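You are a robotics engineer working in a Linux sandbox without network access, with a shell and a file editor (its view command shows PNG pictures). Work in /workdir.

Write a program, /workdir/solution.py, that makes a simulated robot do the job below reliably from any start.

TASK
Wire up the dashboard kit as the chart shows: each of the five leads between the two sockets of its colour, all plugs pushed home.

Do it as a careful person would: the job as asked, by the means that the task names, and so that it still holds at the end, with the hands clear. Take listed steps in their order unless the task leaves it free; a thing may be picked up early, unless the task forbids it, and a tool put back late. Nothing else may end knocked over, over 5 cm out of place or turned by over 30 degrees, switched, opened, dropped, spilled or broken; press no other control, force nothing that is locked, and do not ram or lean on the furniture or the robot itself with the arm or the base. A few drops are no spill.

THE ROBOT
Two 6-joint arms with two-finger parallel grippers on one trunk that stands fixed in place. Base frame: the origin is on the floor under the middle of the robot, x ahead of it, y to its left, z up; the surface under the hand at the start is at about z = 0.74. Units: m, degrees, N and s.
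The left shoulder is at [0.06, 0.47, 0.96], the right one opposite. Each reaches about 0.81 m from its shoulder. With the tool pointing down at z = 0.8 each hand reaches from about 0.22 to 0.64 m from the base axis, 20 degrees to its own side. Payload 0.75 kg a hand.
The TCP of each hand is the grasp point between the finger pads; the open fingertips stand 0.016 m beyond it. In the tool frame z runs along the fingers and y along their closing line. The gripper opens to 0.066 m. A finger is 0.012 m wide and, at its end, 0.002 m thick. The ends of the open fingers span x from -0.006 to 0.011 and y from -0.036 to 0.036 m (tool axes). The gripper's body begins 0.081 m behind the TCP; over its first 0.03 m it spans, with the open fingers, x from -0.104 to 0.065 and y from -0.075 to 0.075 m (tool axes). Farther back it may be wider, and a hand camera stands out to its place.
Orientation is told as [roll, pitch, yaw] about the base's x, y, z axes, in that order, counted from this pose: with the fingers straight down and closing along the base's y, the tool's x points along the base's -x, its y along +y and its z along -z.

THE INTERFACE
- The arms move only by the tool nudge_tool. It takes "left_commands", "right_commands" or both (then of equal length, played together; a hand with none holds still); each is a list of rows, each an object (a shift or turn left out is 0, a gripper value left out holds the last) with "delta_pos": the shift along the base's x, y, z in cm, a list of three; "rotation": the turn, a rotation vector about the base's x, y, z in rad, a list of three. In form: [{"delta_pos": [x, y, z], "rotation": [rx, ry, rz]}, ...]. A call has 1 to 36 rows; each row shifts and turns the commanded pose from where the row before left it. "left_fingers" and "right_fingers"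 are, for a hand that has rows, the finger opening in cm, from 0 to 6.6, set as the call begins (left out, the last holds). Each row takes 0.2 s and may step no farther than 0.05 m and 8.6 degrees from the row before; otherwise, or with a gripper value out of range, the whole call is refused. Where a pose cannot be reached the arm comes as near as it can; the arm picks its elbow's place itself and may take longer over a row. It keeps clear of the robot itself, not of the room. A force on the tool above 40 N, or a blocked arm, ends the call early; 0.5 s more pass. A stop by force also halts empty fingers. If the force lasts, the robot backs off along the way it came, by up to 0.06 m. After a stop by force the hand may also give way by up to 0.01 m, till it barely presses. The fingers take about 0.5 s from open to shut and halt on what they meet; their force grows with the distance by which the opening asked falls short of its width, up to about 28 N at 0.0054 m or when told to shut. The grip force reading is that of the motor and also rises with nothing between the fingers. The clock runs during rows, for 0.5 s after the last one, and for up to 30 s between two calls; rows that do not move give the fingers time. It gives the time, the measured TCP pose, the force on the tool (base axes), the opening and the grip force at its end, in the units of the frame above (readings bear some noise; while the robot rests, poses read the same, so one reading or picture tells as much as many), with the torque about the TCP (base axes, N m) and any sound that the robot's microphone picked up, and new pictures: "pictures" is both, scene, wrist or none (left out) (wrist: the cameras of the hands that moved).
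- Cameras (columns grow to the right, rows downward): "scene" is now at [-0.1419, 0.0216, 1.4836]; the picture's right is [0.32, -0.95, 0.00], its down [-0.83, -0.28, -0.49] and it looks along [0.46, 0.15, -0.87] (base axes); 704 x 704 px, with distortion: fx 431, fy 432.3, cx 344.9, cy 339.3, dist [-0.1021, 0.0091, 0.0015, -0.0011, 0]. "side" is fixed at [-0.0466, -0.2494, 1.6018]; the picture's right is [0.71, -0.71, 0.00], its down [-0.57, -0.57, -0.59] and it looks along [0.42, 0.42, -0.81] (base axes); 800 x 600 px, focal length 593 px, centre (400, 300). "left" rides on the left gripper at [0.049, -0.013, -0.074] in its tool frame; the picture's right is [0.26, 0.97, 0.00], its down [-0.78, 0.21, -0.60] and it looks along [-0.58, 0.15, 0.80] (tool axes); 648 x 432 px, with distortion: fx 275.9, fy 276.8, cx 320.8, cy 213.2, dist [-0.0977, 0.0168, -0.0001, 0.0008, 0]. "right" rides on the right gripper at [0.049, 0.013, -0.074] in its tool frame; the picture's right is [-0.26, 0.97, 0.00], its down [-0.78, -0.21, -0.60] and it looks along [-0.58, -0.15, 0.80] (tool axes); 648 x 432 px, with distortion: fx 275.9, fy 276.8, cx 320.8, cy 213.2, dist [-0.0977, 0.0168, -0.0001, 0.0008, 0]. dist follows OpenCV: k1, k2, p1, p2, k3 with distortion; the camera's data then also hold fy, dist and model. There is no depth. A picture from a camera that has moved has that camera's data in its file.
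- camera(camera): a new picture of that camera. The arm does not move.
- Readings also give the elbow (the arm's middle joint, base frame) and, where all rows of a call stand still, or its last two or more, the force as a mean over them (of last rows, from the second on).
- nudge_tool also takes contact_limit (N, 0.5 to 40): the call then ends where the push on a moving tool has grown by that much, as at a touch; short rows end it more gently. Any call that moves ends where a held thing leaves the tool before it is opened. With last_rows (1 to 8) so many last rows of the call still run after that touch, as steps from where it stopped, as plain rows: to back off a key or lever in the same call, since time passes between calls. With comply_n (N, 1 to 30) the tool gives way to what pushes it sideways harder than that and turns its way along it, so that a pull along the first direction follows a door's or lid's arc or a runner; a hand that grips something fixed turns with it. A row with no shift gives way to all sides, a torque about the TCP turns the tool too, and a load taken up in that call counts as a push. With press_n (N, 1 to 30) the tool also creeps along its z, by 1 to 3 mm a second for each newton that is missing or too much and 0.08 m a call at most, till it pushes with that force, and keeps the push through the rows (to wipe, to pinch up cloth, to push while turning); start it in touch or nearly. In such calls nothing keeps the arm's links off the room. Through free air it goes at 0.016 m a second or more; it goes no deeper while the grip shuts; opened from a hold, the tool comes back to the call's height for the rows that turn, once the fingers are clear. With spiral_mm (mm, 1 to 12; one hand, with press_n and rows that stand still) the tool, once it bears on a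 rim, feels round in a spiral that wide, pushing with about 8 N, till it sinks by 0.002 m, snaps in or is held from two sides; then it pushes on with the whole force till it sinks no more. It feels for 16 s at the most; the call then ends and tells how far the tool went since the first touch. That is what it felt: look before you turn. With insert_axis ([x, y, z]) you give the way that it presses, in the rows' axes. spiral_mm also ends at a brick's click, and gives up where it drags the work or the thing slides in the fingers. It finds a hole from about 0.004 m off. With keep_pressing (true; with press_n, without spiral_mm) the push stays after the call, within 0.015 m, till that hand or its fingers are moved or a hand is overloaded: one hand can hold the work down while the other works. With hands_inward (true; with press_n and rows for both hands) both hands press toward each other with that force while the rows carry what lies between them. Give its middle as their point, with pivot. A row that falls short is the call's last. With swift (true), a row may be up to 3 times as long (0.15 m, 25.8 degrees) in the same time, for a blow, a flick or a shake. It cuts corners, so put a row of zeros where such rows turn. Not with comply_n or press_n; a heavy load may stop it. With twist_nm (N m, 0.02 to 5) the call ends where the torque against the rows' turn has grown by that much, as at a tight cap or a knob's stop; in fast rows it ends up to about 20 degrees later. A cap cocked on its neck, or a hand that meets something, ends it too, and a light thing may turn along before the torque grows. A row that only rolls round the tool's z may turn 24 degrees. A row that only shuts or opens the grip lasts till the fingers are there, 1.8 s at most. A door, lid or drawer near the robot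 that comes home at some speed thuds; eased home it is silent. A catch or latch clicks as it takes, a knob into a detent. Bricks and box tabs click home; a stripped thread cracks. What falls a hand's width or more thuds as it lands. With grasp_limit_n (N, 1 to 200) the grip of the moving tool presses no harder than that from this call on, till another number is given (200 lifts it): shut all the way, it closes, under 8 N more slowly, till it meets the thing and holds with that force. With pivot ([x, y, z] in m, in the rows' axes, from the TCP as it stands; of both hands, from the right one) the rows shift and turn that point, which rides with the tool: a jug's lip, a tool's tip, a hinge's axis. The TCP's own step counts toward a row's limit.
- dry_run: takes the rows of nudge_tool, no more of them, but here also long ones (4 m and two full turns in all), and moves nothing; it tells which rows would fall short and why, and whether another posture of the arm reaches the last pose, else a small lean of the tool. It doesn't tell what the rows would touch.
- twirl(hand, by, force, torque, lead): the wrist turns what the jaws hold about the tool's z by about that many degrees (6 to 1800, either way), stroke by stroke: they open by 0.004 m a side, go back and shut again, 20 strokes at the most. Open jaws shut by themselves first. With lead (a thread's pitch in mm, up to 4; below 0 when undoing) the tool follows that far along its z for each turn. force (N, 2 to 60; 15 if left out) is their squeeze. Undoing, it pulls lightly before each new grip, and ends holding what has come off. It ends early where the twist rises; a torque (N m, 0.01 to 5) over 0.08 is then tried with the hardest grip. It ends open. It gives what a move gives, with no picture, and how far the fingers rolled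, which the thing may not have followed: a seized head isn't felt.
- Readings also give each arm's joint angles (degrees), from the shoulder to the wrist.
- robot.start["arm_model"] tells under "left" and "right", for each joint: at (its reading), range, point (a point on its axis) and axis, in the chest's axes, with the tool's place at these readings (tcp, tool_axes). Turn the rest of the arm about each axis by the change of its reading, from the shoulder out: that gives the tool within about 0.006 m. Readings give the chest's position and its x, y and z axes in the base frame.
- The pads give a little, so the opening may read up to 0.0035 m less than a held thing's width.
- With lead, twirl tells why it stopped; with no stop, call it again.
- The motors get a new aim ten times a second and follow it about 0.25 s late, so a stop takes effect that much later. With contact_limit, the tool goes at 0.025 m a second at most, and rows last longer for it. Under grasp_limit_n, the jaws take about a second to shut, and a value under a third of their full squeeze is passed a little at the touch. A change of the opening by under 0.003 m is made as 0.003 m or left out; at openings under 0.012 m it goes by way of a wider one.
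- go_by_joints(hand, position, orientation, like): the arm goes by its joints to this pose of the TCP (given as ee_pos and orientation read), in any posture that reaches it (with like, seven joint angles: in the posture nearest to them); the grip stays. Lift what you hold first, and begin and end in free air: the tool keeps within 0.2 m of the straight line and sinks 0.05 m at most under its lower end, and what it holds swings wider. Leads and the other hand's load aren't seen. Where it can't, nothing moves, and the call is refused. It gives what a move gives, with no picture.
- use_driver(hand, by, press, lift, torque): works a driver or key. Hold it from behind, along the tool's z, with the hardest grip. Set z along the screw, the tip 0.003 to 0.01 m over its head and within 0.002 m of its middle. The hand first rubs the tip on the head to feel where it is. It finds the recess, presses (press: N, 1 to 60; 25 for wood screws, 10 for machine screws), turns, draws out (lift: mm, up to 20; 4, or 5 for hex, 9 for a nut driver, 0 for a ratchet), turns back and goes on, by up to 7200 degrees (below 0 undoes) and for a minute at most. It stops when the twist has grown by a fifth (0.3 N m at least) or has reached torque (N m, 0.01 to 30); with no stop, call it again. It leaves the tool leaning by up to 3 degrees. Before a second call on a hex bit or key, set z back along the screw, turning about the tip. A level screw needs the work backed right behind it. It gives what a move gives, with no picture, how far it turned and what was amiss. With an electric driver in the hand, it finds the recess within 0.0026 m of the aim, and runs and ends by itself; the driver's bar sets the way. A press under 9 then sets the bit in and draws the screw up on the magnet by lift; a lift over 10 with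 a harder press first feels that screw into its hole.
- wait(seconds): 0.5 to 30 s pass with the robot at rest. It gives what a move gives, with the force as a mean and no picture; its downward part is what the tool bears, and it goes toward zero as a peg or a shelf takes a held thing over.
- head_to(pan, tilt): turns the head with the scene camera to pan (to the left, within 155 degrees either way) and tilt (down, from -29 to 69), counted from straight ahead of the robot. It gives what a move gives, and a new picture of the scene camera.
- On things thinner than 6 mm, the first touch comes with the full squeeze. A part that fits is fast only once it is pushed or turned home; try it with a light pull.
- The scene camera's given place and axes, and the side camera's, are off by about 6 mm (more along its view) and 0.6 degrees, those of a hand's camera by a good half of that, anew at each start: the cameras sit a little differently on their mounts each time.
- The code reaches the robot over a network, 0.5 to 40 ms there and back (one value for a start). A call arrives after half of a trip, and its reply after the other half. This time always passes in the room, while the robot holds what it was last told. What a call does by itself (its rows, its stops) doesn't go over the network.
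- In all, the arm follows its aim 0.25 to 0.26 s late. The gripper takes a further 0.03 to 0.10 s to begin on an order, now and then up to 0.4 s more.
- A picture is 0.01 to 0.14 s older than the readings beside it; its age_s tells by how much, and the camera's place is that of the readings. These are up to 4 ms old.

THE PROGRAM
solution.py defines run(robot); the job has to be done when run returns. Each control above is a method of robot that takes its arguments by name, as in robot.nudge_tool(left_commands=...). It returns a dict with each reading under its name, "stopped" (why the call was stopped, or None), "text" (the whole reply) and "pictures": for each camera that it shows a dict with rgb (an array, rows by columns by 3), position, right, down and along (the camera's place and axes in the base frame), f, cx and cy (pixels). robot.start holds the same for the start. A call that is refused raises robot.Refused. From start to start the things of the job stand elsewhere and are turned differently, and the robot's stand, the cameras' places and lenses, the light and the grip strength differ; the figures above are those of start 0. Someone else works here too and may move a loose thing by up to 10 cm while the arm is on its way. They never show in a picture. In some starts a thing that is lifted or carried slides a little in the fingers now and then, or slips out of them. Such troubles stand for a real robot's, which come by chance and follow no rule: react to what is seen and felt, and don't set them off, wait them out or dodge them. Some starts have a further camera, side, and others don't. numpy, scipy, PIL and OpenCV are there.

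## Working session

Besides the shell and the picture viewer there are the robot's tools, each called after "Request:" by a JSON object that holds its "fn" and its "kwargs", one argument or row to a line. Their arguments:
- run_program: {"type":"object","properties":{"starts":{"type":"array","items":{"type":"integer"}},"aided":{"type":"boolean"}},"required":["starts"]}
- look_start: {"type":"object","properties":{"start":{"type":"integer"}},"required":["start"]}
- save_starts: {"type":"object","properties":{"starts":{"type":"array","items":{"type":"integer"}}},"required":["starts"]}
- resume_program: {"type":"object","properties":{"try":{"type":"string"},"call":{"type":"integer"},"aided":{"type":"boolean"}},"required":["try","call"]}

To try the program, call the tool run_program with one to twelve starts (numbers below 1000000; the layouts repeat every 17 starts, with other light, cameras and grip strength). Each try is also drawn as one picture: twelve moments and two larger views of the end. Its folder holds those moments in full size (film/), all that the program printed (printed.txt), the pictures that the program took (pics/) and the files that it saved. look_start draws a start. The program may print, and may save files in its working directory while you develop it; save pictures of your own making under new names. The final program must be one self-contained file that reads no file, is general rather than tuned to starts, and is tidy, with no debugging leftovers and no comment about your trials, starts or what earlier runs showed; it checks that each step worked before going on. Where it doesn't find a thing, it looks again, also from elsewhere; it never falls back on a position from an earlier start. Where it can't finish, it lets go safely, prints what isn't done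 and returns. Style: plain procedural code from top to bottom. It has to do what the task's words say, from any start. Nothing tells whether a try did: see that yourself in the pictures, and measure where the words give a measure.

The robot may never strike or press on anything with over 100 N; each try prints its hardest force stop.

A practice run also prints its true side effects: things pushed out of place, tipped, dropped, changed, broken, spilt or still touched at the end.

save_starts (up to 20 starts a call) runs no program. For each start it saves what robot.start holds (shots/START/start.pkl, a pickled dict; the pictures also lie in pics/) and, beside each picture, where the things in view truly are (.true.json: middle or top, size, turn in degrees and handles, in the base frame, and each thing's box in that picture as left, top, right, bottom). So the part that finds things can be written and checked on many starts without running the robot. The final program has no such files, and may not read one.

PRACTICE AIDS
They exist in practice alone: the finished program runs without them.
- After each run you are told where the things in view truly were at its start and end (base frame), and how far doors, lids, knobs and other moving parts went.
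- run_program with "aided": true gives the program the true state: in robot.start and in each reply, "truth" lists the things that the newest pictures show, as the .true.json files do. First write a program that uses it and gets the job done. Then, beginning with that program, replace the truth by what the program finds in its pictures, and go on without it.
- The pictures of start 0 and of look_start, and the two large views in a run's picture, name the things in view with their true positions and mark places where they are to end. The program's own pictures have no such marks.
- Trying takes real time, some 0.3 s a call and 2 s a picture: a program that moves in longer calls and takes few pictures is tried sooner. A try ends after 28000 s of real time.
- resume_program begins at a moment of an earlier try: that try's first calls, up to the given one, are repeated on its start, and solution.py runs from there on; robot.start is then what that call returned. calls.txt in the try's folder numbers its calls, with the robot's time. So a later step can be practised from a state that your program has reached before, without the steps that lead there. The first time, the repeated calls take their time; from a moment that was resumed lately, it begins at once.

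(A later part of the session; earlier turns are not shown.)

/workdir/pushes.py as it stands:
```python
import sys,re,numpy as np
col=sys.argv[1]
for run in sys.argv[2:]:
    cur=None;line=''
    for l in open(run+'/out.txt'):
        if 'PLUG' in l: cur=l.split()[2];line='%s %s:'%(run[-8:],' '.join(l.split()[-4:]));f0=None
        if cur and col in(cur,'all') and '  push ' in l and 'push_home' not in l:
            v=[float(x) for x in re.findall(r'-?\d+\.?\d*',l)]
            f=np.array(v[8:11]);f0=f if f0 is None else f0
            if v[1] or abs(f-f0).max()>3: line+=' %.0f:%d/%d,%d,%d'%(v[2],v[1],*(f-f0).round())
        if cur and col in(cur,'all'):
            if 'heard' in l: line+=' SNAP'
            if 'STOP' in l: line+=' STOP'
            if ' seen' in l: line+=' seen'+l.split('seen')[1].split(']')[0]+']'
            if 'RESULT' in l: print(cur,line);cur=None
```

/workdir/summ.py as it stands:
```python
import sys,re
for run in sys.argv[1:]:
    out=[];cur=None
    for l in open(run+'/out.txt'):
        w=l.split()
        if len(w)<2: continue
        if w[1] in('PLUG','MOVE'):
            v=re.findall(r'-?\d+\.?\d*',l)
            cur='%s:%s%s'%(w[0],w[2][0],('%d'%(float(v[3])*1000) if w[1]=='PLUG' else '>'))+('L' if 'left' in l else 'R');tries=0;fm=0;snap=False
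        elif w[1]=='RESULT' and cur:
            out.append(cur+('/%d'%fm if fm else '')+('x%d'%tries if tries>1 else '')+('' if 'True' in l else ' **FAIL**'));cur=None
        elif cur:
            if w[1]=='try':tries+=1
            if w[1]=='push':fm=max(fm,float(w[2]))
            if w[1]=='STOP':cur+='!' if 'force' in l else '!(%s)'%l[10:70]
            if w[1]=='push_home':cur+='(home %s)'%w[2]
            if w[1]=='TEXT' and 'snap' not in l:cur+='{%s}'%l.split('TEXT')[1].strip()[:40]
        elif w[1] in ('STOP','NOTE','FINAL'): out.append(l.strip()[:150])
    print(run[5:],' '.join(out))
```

Request:
{"fn": "run_program", "kwargs": {
  "starts": [108,210,213,242,229,215]
}}

```text
start 108: the program ran to its end; ended at 742 s after 510 calls; force stops 0; side effects: none; picture: runs/017_start108/film.png
truly, at the start (base frame, m): yellow patch lead middle [0.266, 0.215, 0.744]; yellow lead plug middle [0.371, 0.288, 0.746], turned -78.0 degrees; yellow lead plug middle [0.392, 0.191, 0.746], turned -78.0 degrees; blue patch lead middle [0.265, 0.498, 0.743]; blue lead plug middle [0.379, 0.551, 0.746], turned -88.0 degrees; blue lead plug middle [0.383, 0.451, 0.746], turned -88.0 degrees; green patch lead middle [0.298, 0.285, 0.743]; green lead plug middle [0.417, 0.333, 0.746], turned -91.0 degrees; green lead plug middle [0.416, 0.233, 0.746], turned -91.0 degrees; red patch lead middle [0.323, -0.235, 0.743]; red lead plug middle [0.398, -0.133, 0.746], turned -60.0 degrees; red lead plug middle [0.449, -0.22, 0.746], turned -60.0 degrees; white patch lead middle [0.295, 0.033, 0.743]; white lead plug middle [0.405, 0.095, 0.747], turned -84.0 degrees; white lead plug middle [0.416, -0.004, 0.747], turned -84.0 degrees
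truly, at the end (base frame, m): yellow patch lead middle [0.369, 0.507, 0.754]; yellow lead plug middle [0.485, 0.553, 0.772], turned -90.0 degrees; yellow lead plug middle [0.486, 0.453, 0.772], turned -90.0 degrees; blue patch lead middle [0.369, 0.34, 0.756]; blue lead plug middle [0.483, 0.393, 0.772], turned -90.0 degrees; blue lead plug middle [0.483, 0.293, 0.772], turned -90.0 degrees; green patch lead middle [0.373, 0.062, 0.756]; green lead plug middle [0.486, 0.153, 0.772], turned -90.0 degrees; green lead plug middle [0.485, -0.032, 0.772], turned -91.0 degrees; red patch lead middle [0.37, 0.134, 0.754]; red lead plug middle [0.483, 0.2, 0.772], turned -90.0 degrees; red lead plug middle [0.483, 0.063, 0.771], turned -91.0 degrees; white patch lead middle [0.384, -0.152, 0.771]; white lead plug middle [0.494, -0.197, 0.772], turned 91.0 degrees; white lead plug middle [0.494, -0.092, 0.772], turned -90.0 degrees
All five leads are plugged in.

start 210: the program ran to its end; ended at 755 s after 534 calls; force stops 0; side effects: none; picture: runs/017_start210/film.png
truly, at the start (base frame, m): yellow patch lead middle [0.266, 0.215, 0.744]; yellow lead plug middle [0.371, 0.288, 0.746], turned -78.0 degrees; yellow lead plug middle [0.392, 0.191, 0.746], turned -78.0 degrees; blue patch lead middle [0.265, 0.498, 0.743]; blue lead plug middle [0.379, 0.551, 0.746], turned -88.0 degrees; blue lead plug middle [0.383, 0.451, 0.746], turned -88.0 degrees; green patch lead middle [0.298, 0.285, 0.743]; green lead plug middle [0.417, 0.333, 0.746], turned -91.0 degrees; green lead plug middle [0.416, 0.233, 0.746], turned -91.0 degrees; red patch lead middle [0.323, -0.235, 0.743]; red lead plug middle [0.398, -0.133, 0.746], turned -60.0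 degrees; red lead plug middle [0.449, -0.22, 0.746], turned -60.0 degrees; white patch lead middle [0.295, 0.033, 0.743]; white lead plug middle [0.405, 0.095, 0.747], turned -84.0 degrees; white lead plug middle [0.416, -0.004, 0.747], turned -84.0 degrees
truly, at the end (base frame, m): yellow patch lead middle [0.369, 0.507, 0.755]; yellow lead plug middle [0.485, 0.553, 0.772], turned -90.0 degrees; yellow lead plug middle [0.486, 0.453, 0.772], turned -90.0 degrees; blue patch lead middle [0.369, 0.34, 0.756]; blue lead plug middle [0.483, 0.393, 0.772], turned -90.0 degrees; blue lead plug middle [0.483, 0.293, 0.772], turned -90.0 degrees; green patch lead middle [0.374, 0.061, 0.756]; green lead plug middle [0.486, 0.153, 0.772], turned -90.0 degrees; green lead plug middle [0.486, -0.032, 0.772], turned -91.0 degrees; red patch lead middle [0.37, 0.132, 0.754]; red lead plug middle [0.483, 0.2, 0.772], turned -90.0 degrees; red lead plug middle [0.484, 0.063, 0.772], turned -90.0 degrees; white patch lead middle [0.383, -0.151, 0.771]; white lead plug middle [0.494, -0.197, 0.772], turned 91.0 degrees; white lead plug middle [0.494, -0.092, 0.772], turned -90.0 degrees
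All five leads are plugged in.

start 213: the program ran to its end; ended at 747 s after 533 calls; force stops 0; side effects: none; picture: runs/017_start213/film.png
truly, at the start (base frame, m): yellow patch lead middle [0.265, 0.335, 0.743]; yellow lead plug middle [0.387, 0.377, 0.746], turned -94.0 degrees; yellow lead plug middle [0.38, 0.277, 0.746], turned -94.0 degrees; blue patch lead middle [0.291, 0.485, 0.743]; blue lead plug middle [0.378, 0.576, 0.746], turned -67.0 degrees; blue lead plug middle [0.417, 0.485, 0.746], turned -67.0 degrees; green patch lead middle [0.29, 0.156, 0.743]; green lead plug middle [0.396, 0.238, 0.746], turned -70.0 degrees; green lead plug middle [0.411, 0.147, 0.746], turned -69.0 degrees; red patch lead middle [0.326, -0.175, 0.743]; red lead plug middle [0.409, -0.08, 0.746], turned -65.0 degrees; red lead plug middle [0.452, -0.171, 0.746], turned -65.0 degrees; white patch lead middle [0.309, 0.031, 0.743]; white lead plug middle [0.416, 0.089, 0.747], turned -83.0 degrees; white lead plug middle [0.434, 0.003, 0.747], turned -86.0 degrees
truly, at the end (base frame, m): yellow patch lead middle [0.369, 0.507, 0.755]; yellow lead plug middle [0.486, 0.553, 0.772], turned -90.0 degrees; yellow lead plug middle [0.486, 0.453, 0.772], turned -90.0 degrees; blue patch lead middle [0.369, 0.345, 0.755]; blue lead plug middle [0.483, 0.393, 0.772], turned -90.0 degrees; blue lead plug middle [0.483, 0.293, 0.772], turned -90.0 degrees; green patch lead middle [0.375, 0.07, 0.756]; green lead plug middle [0.486, 0.153, 0.772], turned -90.0 degrees; green lead plug middle [0.486, -0.032, 0.772], turned -90.0 degrees; red patch lead middle [0.377, 0.123, 0.772]; red lead plug middle [0.483, 0.063, 0.772], turned -91.0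 degrees; red lead plug middle [0.483, 0.2, 0.772], turned 90.0 degrees; white patch lead middle [0.383, -0.151, 0.771]; white lead plug middle [0.494, -0.197, 0.772], turned 91.0 degrees; white lead plug middle [0.494, -0.092, 0.772], turned -90.0 degrees
All five leads are plugged in.

start 242: the program ran to its end; ended at 838 s after 564 calls; force stops 0; side effects: none; picture: runs/017_start242/film.png
truly, at the start (base frame, m): yellow patch lead middle [0.269, 0.291, 0.744]; yellow lead plug middle [0.398, 0.295, 0.746], turned -111.0 degrees; yellow lead plug middle [0.361, 0.202, 0.746], turned -110.0 degrees; blue patch lead middle [0.296, 0.53, 0.743]; blue lead plug middle [0.417, 0.567, 0.746], turned -96.0 degrees; blue lead plug middle [0.406, 0.468, 0.746], turned -96.0 degrees; green patch lead middle [0.303, 0.219, 0.743]; green lead plug middle [0.431, 0.211, 0.746], turned -117.0 degrees; green lead plug middle [0.386, 0.121, 0.746], turned -117.0 degrees; red patch lead middle [0.302, -0.221, 0.743]; red lead plug middle [0.376, -0.118, 0.746], turned -59.0 degrees; red lead plug middle [0.427, -0.204, 0.746], turned -59.0 degrees; white patch lead middle [0.316, 0.001, 0.743]; white lead plug middle [0.437, 0.038, 0.747], turned -96.0 degrees; white lead plug middle [0.426, -0.061, 0.747], turned -96.0 degrees
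truly, at the end (base frame, m): yellow patch lead middle [0.375, 0.492, 0.774]; yellow lead plug middle [0.486, 0.453, 0.772], turned 92.0 degrees; yellow lead plug middle [0.486, 0.553, 0.772], turned -90.0 degrees; blue patch lead middle [0.369, 0.341, 0.755]; blue lead plug middle [0.483, 0.393, 0.772], turned -90.0 degrees; blue lead plug middle [0.483, 0.293, 0.772], turned -90.0 degrees; green patch lead middle [0.376, 0.056, 0.768]; green lead plug middle [0.486, 0.153, 0.772], turned 90.0 degrees; green lead plug middle [0.486, -0.032, 0.772], turned -91.0 degrees; red patch lead middle [0.37, 0.143, 0.754]; red lead plug middle [0.482, 0.201, 0.772], turned -92.0 degrees; red lead plug middle [0.483, 0.064, 0.772], turned -92.0 degrees; white patch lead middle [0.382, -0.15, 0.771]; white lead plug middle [0.493, -0.197, 0.772], turned 90.0 degrees; white lead plug middle [0.494, -0.092, 0.772], turned -90.0 degrees
All five leads are plugged in.

start 229: the program ran to its end; ended at 736 s after 508 calls; force stops 0; side effects: none; picture: runs/017_start229/film.png
truly, at the start (base frame, m): yellow patch lead middle [0.288, 0.363, 0.744]; yellow lead plug middle [0.412, 0.396, 0.746], turned -98.0 degrees; yellow lead plug middle [0.399, 0.297, 0.746], turned -99.0 degrees; blue patch lead middle [0.298, 0.582, 0.743]; blue lead plug middle [0.424, 0.572, 0.746], turned -118.0 degrees; blue lead plug middle [0.377, 0.483, 0.746], turned -118.0 degrees; green patch lead middle [0.324, 0.319, 0.743]; green lead plug middle [0.451, 0.343, 0.746], turned -101.0 degrees; green lead plug middle [0.43, 0.246, 0.746], turned -102.0 degrees; red patch lead middle [0.334, -0.117, 0.743]; red lead plug middle [0.455, -0.08, 0.746], turned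 -96.0 degrees; red lead plug middle [0.444, -0.18, 0.746], turned -96.0 degrees; white patch lead middle [0.295, 0.032, 0.743]; white lead plug middle [0.415, 0.071, 0.747], turned -95.0 degrees; white lead plug middle [0.406, -0.029, 0.747], turned -95.0 degrees
truly, at the end (base frame, m): yellow patch lead middle [0.372, 0.501, 0.773]; yellow lead plug middle [0.486, 0.453, 0.772], turned 90.0 degrees; yellow lead plug middle [0.485, 0.553, 0.772], turned -90.0 degrees; blue patch lead middle [0.369, 0.341, 0.754]; blue lead plug middle [0.483, 0.393, 0.772], turned -90.0 degrees; blue lead plug middle [0.483, 0.293, 0.771], turned -90.0 degrees; green patch lead middle [0.378, 0.052, 0.767]; green lead plug middle [0.486, -0.032, 0.773], turned 88.0 degrees; green lead plug middle [0.486, 0.153, 0.772], turned -90.0 degrees; red patch lead middle [0.372, 0.136, 0.767]; red lead plug middle [0.484, 0.063, 0.772], turned -91.0 degrees; red lead plug middle [0.484, 0.2, 0.772], turned 91.0 degrees; white patch lead middle [0.383, -0.151, 0.771]; white lead plug middle [0.494, -0.197, 0.772], turned 90.0 degrees; white lead plug middle [0.494, -0.092, 0.772], turned -90.0 degrees
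All five leads are plugged in.

start 215: the program ran to its end; ended at 711 s after 488 calls; force stops 0; side effects: none; picture: runs/017_start215/film.png
truly, at the start (base frame, m): yellow patch lead middle [0.312, 0.334, 0.743]; yellow lead plug middle [0.416, 0.41, 0.746], turned -77.0 degrees; yellow lead plug middle [0.439, 0.312, 0.746], turned -77.0 degrees; blue patch lead middle [0.327, 0.595, 0.743]; blue lead plug middle [0.453, 0.61, 0.746], turned -106.0 degrees; blue lead plug middle [0.425, 0.514, 0.746], turned -106.0 degrees; green patch lead middle [0.323, 0.146, 0.743]; green lead plug middle [0.439, 0.202, 0.746], turned -87.0 degrees; green lead plug middle [0.444, 0.102, 0.746], turned -87.0 degrees; red patch lead middle [0.287, -0.114, 0.743]; red lead plug middle [0.414, -0.114, 0.746], turned -113.0 degrees; red lead plug middle [0.374, -0.206, 0.746], turned -113.0 degrees; white patch lead middle [0.278, 0.028, 0.743]; white lead plug middle [0.404, 0.034, 0.747], turned -110.0 degrees; white lead plug middle [0.369, -0.06, 0.747], turned -110.0 degrees
truly, at the end (base frame, m): yellow patch lead middle [0.369, 0.505, 0.756]; yellow lead plug middle [0.485, 0.553, 0.772], turned -90.0 degrees; yellow lead plug middle [0.485, 0.453, 0.773], turned -90.0 degrees; blue patch lead middle [0.369, 0.344, 0.755]; blue lead plug middle [0.483, 0.393, 0.772], turned -90.0 degrees; blue lead plug middle [0.483, 0.293, 0.772], turned -91.0 degrees; green patch lead middle [0.374, 0.063, 0.767]; green lead plug middle [0.486, -0.032, 0.772], turned 90.0 degrees; green lead plug middle [0.486, 0.153, 0.772], turned -90.0 degrees; red patch lead middle [0.374, 0.127, 0.768]; red lead plug middle [0.484, 0.063, 0.772], turned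 -91.0 degrees; red lead plug middle [0.483, 0.2, 0.772], turned 91.0 degrees; white patch lead middle [0.383, -0.15, 0.771]; white lead plug middle [0.494, -0.197, 0.772], turned 90.0 degrees; white lead plug middle [0.494, -0.092, 0.772], turned -90.0 degrees
All five leads are plugged in.
```

```bash
cd /workdir && python summ.py runs/017* | cut -c1-600; grep -h "in socket\|NOTE\|CHECK\|pop" runs/017_start242/out.txt | cut -c1-120; python pushes.py red runs/017* | cut -c1-330
```

```text
017_start108 14:r>R 29:r0L/12 71:r-137L/24 110:w-292R/16 162:w-397R/20 218:g-47L/20 259:g-232R/20 305:b93L/20x2 359:b193L/16 400:y353L/16x2 453:y253L/16
017_start210 14:r>R 31:r0L/24 82:r-137L/24x2 131:w-292R/20 188:w-397R/24 229:g-47L/12 273:g-232R/16x2 327:b93L/20 368:b193L/16 403:y353L/16x2 465:y253L/16x2
017_start213 14:r>R 31:r-137L/12x2 88:r0L/24 134:w-292R/16 185:w-397R/16 240:g-47L/28 293:g-232R/16 332:b93L/12 375:b193L/16 419:y353L/16x2 475:y253L/16
017_start215 14:r>R 29:r-137L/12 73:r0L/20 111:w-292R/12 154:w-397R/16 197:g-47L/12 239:g-232R/20 277:b93L/16 315:b193L/20 354:y>L 369:y353L/12x2 430:y253L/20
017_start229 14:r>R 29:r-137L/16 74:r0L/12 108:w-292R/12 157:w-397R/24 212:g-47L/24 255:g-232R/28x2 310:b93L/16 350:b193L/24 386:y>L 401:y353L/24 445:y253L/16x2
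017_start242 14:r>R 29:r0L/20 67:r-137L/24 116:w-292R/16 170:w-397R/24 219:g-47L{left hand out of reach, approached as fa} **FAIL** 236:g-47L{left hand out of reach, approached as fa} **FAIL** 253 NOTE parking by joints 256:g-47L/20 303:g-232R/24x2 357:b93L/16 397:b193L/12 433:y>L 448:y>L 463:y353L/12 511:y253L/12
 65   in socket 0.70 red 0.0 [ 0.   0.6 -0.8 -1.5 -0.   0. ]
114   in socket 0.64 red -0.137 [ 0.   0.6 -1.  -0.7 -0.   0. ]
168   in socket 0.50 white -0.292 [ 0.   0.4 -0.4 -0.3  0.2  0. ]
217   in socket 0.54 white -0.397 [ 0.   0.3 -0.2 -0.6  0.   0.1]
253 NOTE parking by joints
301   in socket 0.67 green -0.047 [ 0.  -0.1  0.4  0.5 -0.2 -0. ]
355   in socket 0.61 green -0.232 [ 0.   0.1 -0.3  0.   0.   0. ]
395   in socket 0.71 blue 0.093 [-0.   0.4 -0.  -0.3 -0.4 -0. ]
431   in socket 0.65 blue 0.193 [ 0.   0.1 -0.3 -0.3 -0.1 -0. ]
509   in socket 0.62 yellow 0.353 [-0.   0.3  0.1  0.2 -0.1  0. ]
541   in socket 0.62 yellow 0.253 [-0.   0.   0.3 -0.5 -0.2  0. ]
541 CHECK
544   in socket 0.66 white -0.397 [ 0.   0.3  0.5 -0.7 -0.1  0.1]
546   in socket 0.50 white -0.292 [ 0.   0.5  0.1 -0.3  0.1  0. ]
548   in socket 0.61 green -0.232 [ 0.   0.2 -0.4 -0.1  0.1  0. ]
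551   in socket 0.62 red -0.137 [ 0.   0.7 -1.9 -0.7 -0.   0. ]
553   in socket 0.70 green -0.047 [ 0.  -0.2  0.5  0.2 -0.2 -0. ]
555   in socket 0.71 red 0.0 [ 0.   0.4 -1.7 -1.7  0.1  0. ]
557   in socket 0.69 blue 0.093 [-0.   0.3 -0.  -0.3 -0.4 -0. ]
559   in socket 0.74 blue 0.193 [ 0.  -0.   0.  -0.2 -0.  -0. ]
561   in socket 0.68 yellow 0.253 [-0.   0.3  0.4 -0.4 -0.1  0. ]
563   in socket 0.63 yellow 0.353 [-0.   0.3  0.2  0.5 -0.1  0. ]
red start108 0 [ -50. -150.]: 3:0/-4,1,2 4:0/-7,2,4 5:0/-5,-1,0 6:4/-10,2,0 6:8/-12,1,0 7:12/-10,-2,-2 8:12/-11,0,0 SNAP 9:12/-11,-1,1 10:0/-10,-1,1 seen [9.4 0.  0.6]
red start108 left 20 0 None: 2:0/-5,4,2 3:4/-2,-4,0 4:8/-6,-1,0 5:12/-16,8,1 6:16/-13,-2,0 6:20/-20,5,-1 8:24/-19,-2,0 SNAP 10:24/-22,2,0 10:0/-12,3,1 seen [ 9.2  0.5 -0.6]
red start210 0 [ -50. -150.]: 1:0/-3,0,2 2:4/-5,0,2 3:8/-8,0,2 3:8/-10,2,2 4:12/-12,-2,2 5:12/-18,4,1 5:16/-15,-1,3 6:20/-22,3,-2 SNAP 9:24/-19,0,-3 9:0/-15,3,2 seen [ 8.7 -0.1  1. ]
red start210 left 20 0 None: 2:4/-1,-4,2 3:8/-3,-6,-1 seen [ 2.7 -0.   0.7] 1:0/-4,2,3 2:0/-6,3,4 3:4/0,-7,4 3:8/-5,-3,0 4:12/-12,6,-1 4:16/-15,0,-2 5:20/-20,4,2 8:24/-16,-5,-2 SNAP 10:24/-24,3,2 10:0/-12,3,3 seen [ 9.4 -0.3  0.8]
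red start213 20 0 [-50. -7.]: 1:4/2,-5,0 2:8/-5,-2,-2 seen [ 1.3 -1.4  0.6] 3:0/-3,3,1 4:0/-3,6,2 5:4/-6,2,-1 5:4/-6,-1,0 5:8/-8,1,-1 7:12/-10,3,1 8:12/-6,-4,-1 SNAP 10:12/-8,1,-1 10:0/-9,4,-2 seen [9.5 0.3 0.1]
red start213 left 20 0 None: 2:0/-3,2,2 2:0/-6,3,5 4:4/-6,0,2 4:4/-10,3,2 5:8/-12,-2,-2 5:12/-13,1,2 6:16/-17,2,0 7:20/-19,2,-2 8:20/-18,1,-1 SNAP 10:24/-18,-1,-2 10:0/-15,4,4 seen [ 8.7 -0.2  1.4]
red start215 20 0 [-50. -47.]: 2:0/-4,3,1 3:0/-5,2,2 4:4/-4,-1,-1 5:8/-6,-3,0 6:8/-10,4,0 7:8/-7,-2,1 SNAP 10:12/-12,3,-2 10:0/-12,3,0 seen [ 9.4 -0.1  0.8]
red start215 left 20 0 None: 2:0/-5,2,3 4:4/-3,-3,1 5:8/-8,1,2 5:8/-12,3,0 6:12/-17,2,0 7:16/-19,3,0 SNAP 9:20/-18,0,-2 10:0/-13,0,1 seen [ 9.3 -0.1  0.1]
red start229 20 0 [-50. -7.]: 2:0/-8,5,0 3:0/-9,6,1 4:4/-10,3,1 5:8/-12,3,1 5:12/-13,1,2 6:16/-20,4,0 8:16/-16,2,-2 SNAP 10:16/-18,3,-1 11:0/-16,3,2 seen [9.9 0.  0. ]
red start229 left 20 0 None: 3:0/-4,3,2 4:0/-4,2,2 5:0/-6,1,1 6:4/-6,1,1 7:8/-8,1,-2 SNAP 10:12/-7,0,-3 10:0/-14,3,2 seen [ 9.6  0.1 -0.1]
red start242 0 [ -95. -200.]: 3:0/-3,2,2 4:4/-3,-2,1 5:4/-4,-2,0 6:8/-7,-2,1 6:12/-13,5,-1 7:16/-13,0,-1 SNAP 9:20/-13,-2,-2 10:0/-12,3,3 seen [ 8.9  0.8 -1.1]
red start242 left 20 0 None: 1:0/-5,4,0 3:4/-7,4,0 3:4/-7,1,0 4:8/-6,-1,1 5:8/-12,6,1 5:12/-13,4,0 6:16/-17,4,0 6:16/-14,-5,2 7:20/-16,1,-2 8:20/-17,4,-1 SNAP 10:24/-18,0,-1 10:0/-12,4,0 seen [ 9.6  0.8 -1.3]
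```

```bash
cd /workdir && ls && wc -l src/*.py && cat build.py && cat src/z_main.py
```

```text
an1.py
ba0.py
ba1.py
ba2.py
build.py
dev.py
devhooks.py
ed.py
exp_head.py
fitfing.py
lib.py
pics
pushes.py
py
runs
shots
solution.py
src
src_v10
src_v13
ss.py
start0
summ.py
sv.py
t1.py
t2.py
t3.py
t4.py
t5.py
t6.py
t7.py
t8.py
tmp
viz.py
vs.py
    9 src/0_head.py
   61 src/a_geom.py
  137 src/b_image.py
  119 src/c_models.py
  118 src/d_arm.py
  104 src/e_find.py
  116 src/f_move.py
  168 src/g_pick.py
  153 src/h_insert.py
  149 src/i_plan.py
  192 src/z_main.py
 1326 total
import glob,re,sys
files=sorted(glob.glob('src/[0a-y]*.py'))+[sys.argv[2] if len(sys.argv)>2 else 'src/z_main.py']
s=''.join(open(f).read() for f in files)
if sys.argv[1]=='dev': s+='\n\n'+open('devhooks.py').read()
else: s=re.sub(r'^ *(note|show|keep)\(.*\n','',s,flags=re.M).rstrip()+'\n'
compile(s,'solution.py','exec');open('solution.py','w').write(s);print(len(s.splitlines()),'lines')
# ---------------------------------------------------------------- the job

ORDER = ("red", "white", "green", "blue", "yellow")
REST = dict(left=[0.33, 0.55, 0.97], right=[0.33, -0.38, 0.97])


def park(robot, arm):
    """Take the empty hand up and out of the way, by its joints if it does not get there otherwise."""
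    rest = frame(euler(0, -10, 0) @ TOOL_DOWN, REST[arm["name"]])
    if norm(difference(arm["read"], rest)[3:]) > 0.04:
        send(robot, arm, [shifted(arm["read"], x=-0.02, z=max(0.0, TABLE + 0.13 - arm["read"][2, 3])), rest], 0.04)
    if norm(difference(arm["read"], rest)[3:]) > 0.04 or abs(arm["q"][3]) > 1:
        note('NOTE parking by joints')
        if send(robot, arm, [shifted(arm["read"], z=max(0.02, TABLE + 0.2 - arm["read"][2, 3]))], 0.02, fingers=0.03):
            try:
                take_readings(arm, robot.go_by_joints(hand=arm["name"], position=REST[arm["name"]], orientation=[0, -10, 0],
                                                      like=[0, 0, 0, 100, 0, 70, 0]))
                arm.update(command=arm["read"], sag=np.zeros(6))
            except robot.Refused:
                print("The", arm["name"], "arm could not be brought back to rest.")


def survey(robot, arms):
    """A picture of the table from the head, with the kit's pose in it, and that pose in the base frame; or None."""
    for arm in arms:
        park(robot, arm)
    for pan, tilt in ((15, 50), (5, 45), (25, 55), (-10, 50), (40, 50)):
        pic = prepare(robot.head_to(pan=pan, tilt=tilt)["pictures"]["scene"])
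        kit = find_kit(pic)
        if kit is not None:
            return pic, kit
    return None, None


def calibrate(robot, arm):
    """Find where the hand's camera sits on the hand, and then where the hand is. Tells whether both were found."""
    side = 1 if arm["name"] == "left" else -1
    for x, y, z, tilt in ((-0.15, 0.2, 0.12, 0), (-0.17, 0.12, 0.1, -5), (-0.15, 0.28, 0.12, 0)):
        goal = frame(euler(0, -tilt, 0) @ TOOL_DOWN, [x, arm["base"][1, 3] + side * y, z])
        go(robot, arm, [goal], fingers=0.04)
        if find_mount(arm, hand_picture(robot, arm)):
            for tilt in (10, 20):
                go(robot, arm, [frame(euler(0, -tilt, 0) @ TOOL_DOWN, goal[:3, 3] + [0.06, 0, -0.02])])
                if look(robot, arm, 0.35)["kit_match"] > 0.35:
                    return True
    return False


def loose_plugs(pic, colour, filled, failed):
    """What looks like loose plugs of a colour in a picture. Each failure at a place lowers the rating there."""
    for socket in filled:
        pic = hide(pic, PLUGS[socket["colour"]]["parts"], pic["kit"] @ seat_of(socket))
    plugs = []
    for pose, rating in spot_plugs(pic, colour, *AREA, 5):
        failures = sum(other["colour"] == colour and norm(middle_of(other["pose"]) - middle_of(pose)) < 0.015 for other in failed)
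        plugs.append(dict(colour=colour, pose=pose, rating=rating - 0.1 * failures, failures=failures))
    return plugs


def find_plugs(robot, arms, pic, colour, count, filled, failed):
    """The likeliest loose plugs of a colour. Where the head's picture shows none clearly, the hands look as well."""
    found = loose_plugs(pic, colour, filled, failed)
    for arm in arms:
        side = 1 if arm["name"] == "left" else -1
        for y in (0.08, 0.3, 0.52) if side > 0 else (0.08, 0.22):
            if not any(plug["rating"] > 0.75 for plug in found):
                note('NOTE search by hand', colour, [(p['pose'][:2, 3] * 1000, round(p['rating'], 2)) for p in found])
                travel(robot, arm, frame(TOOL_DOWN, [-0.15, arm["base"][1, 3] + side * y, 0.18]), 0.06)
                found += loose_plugs(without_fingers(arm, look(robot, arm)), colour, filled, failed)
        park(robot, arm)
    plugs = []
    for plug in sorted(found, key=lambda plug: -plug["rating"]):
        if all(norm(middle_of(plug["pose"]) - middle_of(other["pose"])) > 0.01 for other in plugs):
            plugs.append(plug)
    return plugs[:count]


def secure(robot, arms, socket, snapped):
    """See to it that the plug in this socket is home. Tells whether it is, or None if there is no plug in it."""
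    ways = [(abs(roll), arm, tilt, roll) for arm in arms for tilt, roll in ways_into(arm, socket)[:1]]
    if not ways:
        return snapped
    _, arm, tilt, roll = min(ways, key=lambda way: way[0])
    for other in arms:
        if other is not arm:
            park(robot, other)
    for pushes in range(4):
        short = stand_out(robot, arm, socket, seat_of(socket) @ grip_pose(socket["colour"], min(tilt, 15)))
        if short is None:
            return None
        if short < (0.002 if snapped else 0.0008):
            return True
        if pushes < 3:
            snapped = push_home(robot, arm, socket, tilt, roll, short)
    return False


def work_on(robot, arms, plugs, sockets, table):
    """One step with a lead. Returns the plug that it took on, whether the step went well,
    and, if it went into a socket, that socket and whether it snapped home."""
    plug, targets, way = choose(arms, plugs, sockets, table)
    colour, pose = plug["colour"], plug["pose"]
    if way is None:
        move = choose_move(arms, plug, targets, table)
        if move is None:
            note('NOTE no move for', colour, pose[:2, 3] * 1000)
            return plug, False, None
        arm, grip, spot = move
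        note('MOVE', colour, pose[:2, 3] * 1000, spot[:2, 3] * 1000, arm['name'], heading(spot), len(targets))
        return plug, pick(robot, arm, colour, pose, grip, False) and put_down(robot, arm, spot), None
    socket, arm, tilt, roll, landing = way
    note('PLUG', colour, pose[:2, 3] * 1000, socket['y'], arm['name'], tilt, roll, None if landing is None else landing[:2, 3] * 1000)
    grip = grip_pose(colour, tilt, -0.02 * (plug["failures"] % 2))
    if not pick(robot, arm, colour, pose, grip, True):
        return plug, False, None
    if landing is None or draw_out(robot, arm, landing, shifted(seat_of(socket, roll), x=-0.03)):
        inside, snapped = plug_in(robot, arm, socket, roll)
        if inside:
            return plug, True, (socket, snapped)
    near = on_table(colour, -0.07, socket["y"])
    spot = choose_spot(arm, colour, inv(arm["held"]["pose"]), near, [], table)
    put_down(robot, arm, near if spot is None else spot)
    return plug, False, None


def wire_up(robot, arms, filled, home):
    """Fill the sockets lead by lead. filled lists those with a plug in them, home those in which it is seen to be home."""
    failed, moved, checked, pops = [], [], False, 0
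    for _ in range(STEPS):
        waiting = [colour for colour in ORDER if sum(socket["colour"] == colour for socket in filled) < 2]
        heard = sum(arm["heard"].count("pop") for arm in arms)
        if heard > pops or not (waiting or checked):
            note('CHECK')
            for socket in sorted(filled, key=lambda socket: socket["y"]):
                record(socket, secure(robot, arms, socket, socket in home), filled, home)
            checked, pops = not waiting, heard
            continue
        if not waiting:
            return
        pic, _ = survey(robot, arms)
        if pic is None:
            print("The kit is no longer in sight.")
            return
        colour = min(waiting, key=lambda colour: sum(plug["colour"] == colour for plug in failed) // 5)
        sockets = [socket for socket in SOCKETS if socket["colour"] == colour and socket not in filled]
        plugs = find_plugs(robot, arms, pic, colour, len(sockets), filled, failed)
        note('SURVEY', ['%s %.0f %.0f %.0f (%.2f)' % (p['colour'], *(p['pose'][:2, 3] * 1000), heading(p['pose']), p['rating']) for p in plugs])
        if not plugs:
            failed += 3 * [dict(colour=colour, pose=np.eye(4))]
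            continue
        for plug in plugs:
            plug["moves"] = moved.count((colour, len(sockets)))
        plug, went_well, plugged = work_on(robot, arms, plugs, sockets, map_table(pic, filled))
        if plugged:
            record(plugged[0], secure(robot, arms, *plugged), filled, home)
            checked = False
        elif went_well:
            moved.append((colour, len(sockets)))
        else:
            failed.append(plug)
        note('RESULT', went_well)


def record(socket, state, filled, home):
    """Note what a socket was seen to hold: a plug that is home (True), one that is not (False), or none (None)."""
    for sockets, belongs in ((filled, state is not None), (home, state)):
        sockets[:] = [other for other in sockets if other is not socket] + [socket] * bool(belongs)


def run(robot):
    both, filled, home = [new_arm(robot.start, name) for name in ("right", "left")], [], []
    _, kit = survey(robot, both)
    if kit is None:
        print("The kit was not found: no lead is plugged in.")
        return
    arms = []
    for arm in both:
        arm["base"] = inv(kit)
        if calibrate(robot, arm):
            arms.append(arm)
        else:
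            print("The", arm["name"], "hand's camera could not be used.")
        park(robot, arm)
    if arms:
        wire_up(robot, arms, filled, home)
    for arm in both:
        park(robot, arm)
    unfinished = [colour for colour in ORDER if sum(socket["colour"] == colour for socket in home) < 2]
    print("Not done: the lead(s) " + ", ".join(unfinished) + "." if unfinished else "All five leads are plugged in.")


STEPS = 50
```

```bash
cd /workdir && cat src/0_head.py src/f_move.py src/h_insert.py
```

```text
import cv2
import numpy as np
from numpy.linalg import inv, norm
from scipy.spatial.transform import Rotation

MM = 0.001
TABLE = 0.74


# ---------------------------------------------------------------- moving the arms

FRICTION_LAG = np.radians([0.25, 1.1, 0.45, 0.25, 0.35, 0.25])
JOINT_STIFFNESS = np.array([220, 250, 380, 70, 140, 30])
AHEAD, DOWN = np.array([1.0, 0, 0]), np.array([0, 0, -1.0])


def displaced(T, way):
    return frame(turn(way[:3]) @ T[:3, :3], T[:3, 3] + way[3:])


def shifted(T, x=0.0, y=0.0, z=0.0):
    return frame(t=(x, y, z)) @ T


def command_for(arm, q, sense, force=np.zeros(3)):
    """The command that brings the joints to q when they move in this sense, and there gives this force."""
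    strain = forward(arm, q)[1][3:].T @ (arm["base"][:3, :3].T @ force) / JOINT_STIFFNESS
    return displaced(forward(arm, q + FRICTION_LAG * sense + strain)[0], arm["sag"])


def send(robot, arm, commands, step=0.03, fingers=None, rest=0):
    """Lead the commanded pose through these poses in the base frame. Tells whether it ran to the end."""
    rows, name = [], arm["name"]
    for pose in commands:
        way = difference(arm["command"], pose)
        count = int(max(1, np.ceil(norm(way[3:]) / step), np.ceil(norm(way[:3]) / min(0.12, 6 * step))))
        rows += [{"delta_pos": (100 * way[3:] / count).tolist(), "rotation": (way[:3] / count).tolist()}] * count
        arm["command"] = pose
    rows += [{"delta_pos": [0, 0, 0]}] * rest
    for first in range(0, len(rows), 36):
        call = {name + "_commands": rows[first:first + 36]}
        if fingers is not None:
            call[name + "_fingers"] = min(100 * fingers, 6.6)
        reply = robot.nudge_tool(**call)
        take_readings(arm, reply)
        arm["heard"] += " " + str(reply.get("heard") or "")
        if reply["stopped"] or "out of reach" in reply["text"]:
            arm["command"] = command_for(arm, arm["q"], 0)
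            return False
    return True


def set_fingers(robot, arm, opening):
    send(robot, arm, [], fingers=opening, rest=3)


def learn_sag(arm, sliding):
    """After a move through free air: note what the sliding joints lack of their command beyond their friction."""
    q = arm["q"] + FRICTION_LAG * arm["sense"]
    lag = solve_joints(arm, displaced(arm["command"], -arm["sag"]), q)[0] - q
    limit = np.r_[np.full(3, 0.07), np.full(3, 0.035)]
    arm["sag"] = np.clip(arm["sag"] + 0.75 * forward(arm, q)[1] @ (lag * sliding), -limit, limit)


def go(robot, arm, goals, step=0.03, fingers=None):
    """Move the tool through poses in the kit's frame. Tells whether it ran to the end."""
    commands, last, q = [], true_pose(arm), arm["q"]
    for goal in goals:
        way, before = difference(last, goal), q
        length = norm(way * [0.2, 0.2, 0.2, 1, 1, 1])
        for share in np.arange(1 - 0.05 / max(length, 0.05), 0, -0.3)[::-1]:
            before = joints_for(arm, displaced(last, share * way), before)[0]
        q, last = joints_for(arm, goal, before)[0], goal
        arm["sense"] = np.where(np.abs(q - before) > 0.003, np.sign(q - before), arm["sense"])
        commands.append(command_for(arm, q, arm["sense"]))
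    finished = send(robot, arm, commands, step, fingers)
    if finished:
        learn_sag(arm, (arm["q"] - before) * arm["sense"] > 0.004)
    note('  go', arm['name'], goal[:3, 3] * 1000, 'err', difference(goal, true_pose(arm)) * D6, arm['force'])
    return finished


def run_up(robot, arm, goal, direction):
    """Back off and come to a pose along a direction, so that every joint ends sliding as it will beyond that pose.
    Returns how far the tool then is beside that line."""
    q = joints_for(arm, goal, arm["q"])[0]
    back = joints_for(arm, shifted(goal, *(-0.007 * direction)), q)[0]
    sense = arm["sense"] = np.where(q < back, -1.0, 1.0)
    back -= sense * np.radians(0.3)
    if send(robot, arm, [command_for(arm, back, -sense)], 0.012, rest=1):
        if send(robot, arm, [command_for(arm, back, sense), command_for(arm, q, sense)], 0.006):
            learn_sag(arm, True)
    note('  run_up err', difference(goal, true_pose(arm)) * D6, arm['sag'] * D6)
    return norm(np.cross(difference(goal, true_pose(arm))[3:], direction))


def push(robot, arm, goal, force=np.zeros(3), step=0.004):
    """After a run-up, go on to a pose, and there push with this force. Tells whether it ran to the end."""
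    q = joints_for(arm, goal, arm["q"])[0]
    return send(robot, arm, [command_for(arm, q, arm["sense"], force)], step, rest=2)


def relax(robot, arm, force=0.0):
    """Stay in place, and push ahead with no more than this force."""
    send(robot, arm, [command_for(arm, arm["q"], arm["sense"], force * AHEAD)], 0.01)


def hand_picture(robot, arm):
    return prepare(robot.camera(camera=arm["name"])["pictures"][arm["name"]])


def without_fingers(arm, pic):
    return hide(pic, both_fingers(FINGER, arm["gap"]) + both_fingers(FINGER_BASE, arm["gap"]), arm["mount"])


def look(robot, arm, enough=0.25):
    """Take a hand's picture and learn from it where the hand is. Returns the picture with the kit's pose in it."""
    pic = hand_picture(robot, arm)
    clear = without_fingers(arm, pic)
    if arm["held"]:
        clear = hide(clear, PLUGS[arm["held"]["colour"]]["parts"], arm["mount"] @ arm["held"]["pose"])
    match = locate_camera(arm, clear, enough)
    return dict(pic, kit=arm["mount"] @ inv(true_pose(arm)), kit_match=match)


# ---------------------------------------------------------------- plugging in

DEVICES = [[[0, -460, 0], [150, 400, 69]], [[0, -442, 0], [80, -352, 144]], [[60, 150, 0], [100, 295, 180]]]
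WALL = [[-600, 494, -100], [600, 900, 900]]
OBSTACLES = MM * np.array(DEVICES + [WALL])
HAND = MM * np.array([[x, y, z] for x in (-30, 30) for y in np.linspace(-75, 75, 7) for z in (-81, -110)] +
                     [[x, y, z] for x, z in ((-107, -118), (-98, -95), (-80, -103), (-60, -112)) for y in (-22, 0, 22)] +
                     [[x, y, z] for x, z in ((70, -70), (70, -110), (40, -220), (-40, -220)) for y in (-35, 35)])
HARDEST_PUSH = 36


def is_clear(tool, gap=0.002):
    X = apply(tool, np.concatenate([HAND] + both_fingers(FINGER, 0.025)))[:, None]
    return not ((X > OBSTACLES[:, 0] - gap) & (X < OBSTACLES[:, 1] + gap)).all(-1).any()


def reaches(arm, tool, margin=1.0):
    """Whether the hand can take this pose in the kit's frame, in an easy posture and clear of the obstacles."""
    if not is_clear(tool, 0.002 * max(margin, 1)):
        return False
    x, y = shoulder_to(arm, tool[:3, 3])
    swing, yaw = np.arctan2(y, x), np.arctan2(-tool[0, 1], tool[1, 1])
    q, left = joints_for(arm, tool, np.array([swing, 0.5, 1.65, 0, 0.8, swing - yaw]) * [arm["axes"][0, 2], 1, 1, 1, 1, arm["axes"][0, 2]])
    q, ease = np.degrees(q), 2 * (1 - margin)
    return (left < 1e-3 and abs(yaw) < 2.6 and q[1] < 64 + ease and 45 - ease < q[2] < 143 and abs(q[3]) < 75 + ease
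            and q[4] > 11 - ease and abs(q[5]) < 165)


def seat_of(socket, roll=0.0):
    """The pose of a plug that is home in this socket."""
    return frame(euler(roll, 0, 0), [0, socket["y"], SOCKET_HEIGHT])


def pin_tip(arm, seat):
    """Where the tip of the held plug's pin is, counted from the socket's mouth."""
    held = arm["held"]
    return apply(true_pose(arm) @ held["pose"], [PLUGS[held["colour"]]["pin"], 0, 0]) - seat[:3, 3]


def tool_for(arm, seat, tip):
    """The tool's pose that puts the pin's tip at this place, counted from the socket's mouth."""
    held = arm["held"]
    return shifted(seat, tip[0] - PLUGS[held["colour"]]["pin"], tip[1], tip[2]) @ inv(held["pose"])


def watch(robot, arm, slip):
    """Look at the kit and at the held plug, which may have slipped by so much, or else by a good deal more.
    Tells whether both were found."""
    pic, doubt = look(robot, arm), arm["held"]["covariance"] + slip
    found = see_held(arm, pic, doubt) or see_held(arm, pic, doubt + about_middle([1, 12, 1], [5, 0.5, 3]))
    return found and pic["kit_match"] > 0.25 and still_held(arm)


def line_up(robot, arm, seat, aside):
    """Bring the pin's tip just before the socket, off its middle by aside. Tells whether it got there."""
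    pin = PLUGS[arm["held"]["colour"]]["pin"]
    for _ in range(5):
        if not still_held(arm) or not reaches(arm, tool_for(arm, seat, [0.65 * pin, 0, 0]), -0.5):
            note('  no way to go in like that', frame_to_twist(inv(arm['held']['pose'])) * D6)
            return False
        run_up(robot, arm, tool_for(arm, seat, [-0.004, *aside]), AHEAD)
        seen = watch(robot, arm, about_middle([0.1, 0.7, 0.2], [0.4, 0.1, 0.2]))
        miss = norm(pin_tip(arm, seat)[1:] - aside)
        note('  lined', pin_tip(arm, seat) * 1000, difference(seat, true_pose(arm) @ arm['held']['pose'])[:3] * 57.3)
        if seen and miss < 0.0008:
            break
    return seen and miss < 0.002


def press_in(robot, arm, seat, aside):
    """Push the pin on, harder where it sticks and with no load sideways. Tells whether it snapped home."""
    pin, depth = PLUGS[arm["held"]["colour"]]["pin"], pin_tip(arm, seat)[0]
    force, free, snaps = np.zeros(3), arm["force"], arm["heard"].count("snap")
    for _ in range(40):
        before = depth
        finished = push(robot, arm, tool_for(arm, seat, [depth + (0.002 if force[0] else 0.003), *aside]), force)
        depth, snapped = pin_tip(arm, seat)[0], arm["heard"].count("snap") > snaps
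        note('  push', force[0], pin_tip(arm, seat) * 1000, difference(seat, true_pose(arm) @ arm['held']['pose'])[:3] * 57.3, arm['force'], force[1:])
        if not finished or snapped or depth > pin + 0.003 or not is_clear(true_pose(arm), 0.001):
            break
        if depth < 0:
            free = (free + arm["force"]) / 2
        elif depth > 0.002:
            force[1:] = np.clip(force + 0.6 * (arm["force"] - free), -10, 10)[1:]
        if depth - before < 0.001:
            force[0] += 4
            if force[0] > (HARDEST_PUSH if depth > 0.003 else 9):
                break
    if snapped and finished:
        push(robot, arm, tool_for(arm, seat, [min(depth + 0.003, max(depth, pin) + 0.001), *aside]), force * min(1, 10 / max(force[0], 1)))
        note('  push', 0, pin_tip(arm, seat) * 1000, np.zeros(3), arm['force'])
    relax(robot, arm, 2.0)
    watch(robot, arm, about_middle([0.1, 2, 0.3], [1 + max(0, depth - pin) / MM, 0.2, 0.7]))
    note('   seen', pin_tip(arm, seat) * 1000, difference(seat, true_pose(arm) @ arm['held']['pose'])[:3] * 57.3)
    return arm["heard"].count("snap") > snaps


def plug_in(robot, arm, socket, roll):
    """Put the held plug into this socket. Tells whether it went in, and whether it snapped home.
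    It is let go of if it went in, else drawn back."""
    seat = seat_of(socket, roll)
    for height in (0.003, 0.012):
        if not travel(robot, arm, tool_for(arm, seat, [-0.025, 0, height])) or not still_held(arm):
            return False, False
        if watch(robot, arm, about_middle([0.1, 6, 0.3], [2, 0.1, 1])):
            break
    else:
        return False, False
    for aside in MM * np.array([[0, 0], [0, 1.2], [0, -1.2], [1.2, 0], [-1.2, 0], [0, 2.4], [0, -2.4]]):
        note(' try', aside * 1000)
        if not line_up(robot, arm, seat, aside):
            break
        snapped = press_in(robot, arm, seat, aside)
        if snapped or pin_tip(arm, seat)[0] > 0.003:
            note(' snapped', snapped)
            let_go(robot, arm)
            return True, snapped
    go(robot, arm, [shifted(true_pose(arm), x=-0.02)], 0.01)
    return False, False


def stand_out(robot, arm, socket, tool):
    """How far the plug in this socket stands out from home, or None if none is seen there.
    tool is a pose of the hand that would grip it."""
    colour, seat = socket["colour"], seat_of(socket)
    for back, height in ((0.005, 0.04), (0.025, 0.05), (-0.005, 0.06)):
        travel(robot, arm, shifted(tool, x=-back, z=height), PLUGS[colour]["width"] + 0.02)
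        pic = without_fingers(arm, look(robot, arm))
        guess, doubt = pic["kit"] @ shifted(seat, x=-0.002), spread([0.1, 1, 1], [0.4 * PLUGS[colour]["pin"] / MM, 0.3, 0.15])
        T, _, match = fit_plug(pic, colour, guess, doubt)
        note('  in socket %.2f' % match, colour, socket['y'], frame_to_twist(inv(pic['kit'] @ seat) @ T) * D6)
        show(pic, colour, T, 's%d' % (socket['y'] * 1000))
        if match > 0.3 and pic["kit_match"] > 0.25:
            return -(inv(pic["kit"]) @ T)[0, 3]
    return None


def push_home(robot, arm, socket, tilt, roll, short):
    """Take a plug that stands out of its socket by its boot, where it cannot slip, and push it home.
    Tells whether it snapped."""
    colour, seat, snapped = socket["colour"], seat_of(socket, roll), False
    tool = shifted(seat @ grip_pose(colour, tilt, BOOT), x=-short - 0.002)
    if travel(robot, arm, tool, PLUGS[colour]["width"] + 0.009):
        for _ in range(3):
            if run_up(robot, arm, tool, AHEAD) < 0.001:
                break
        if close_on(robot, arm, colour, shifted(seat, x=-short), False):
            snapped = press_in(robot, arm, seat, pin_tip(arm, seat)[1:])
        let_go(robot, arm)
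    note(' push_home', snapped)
    return snapped
```

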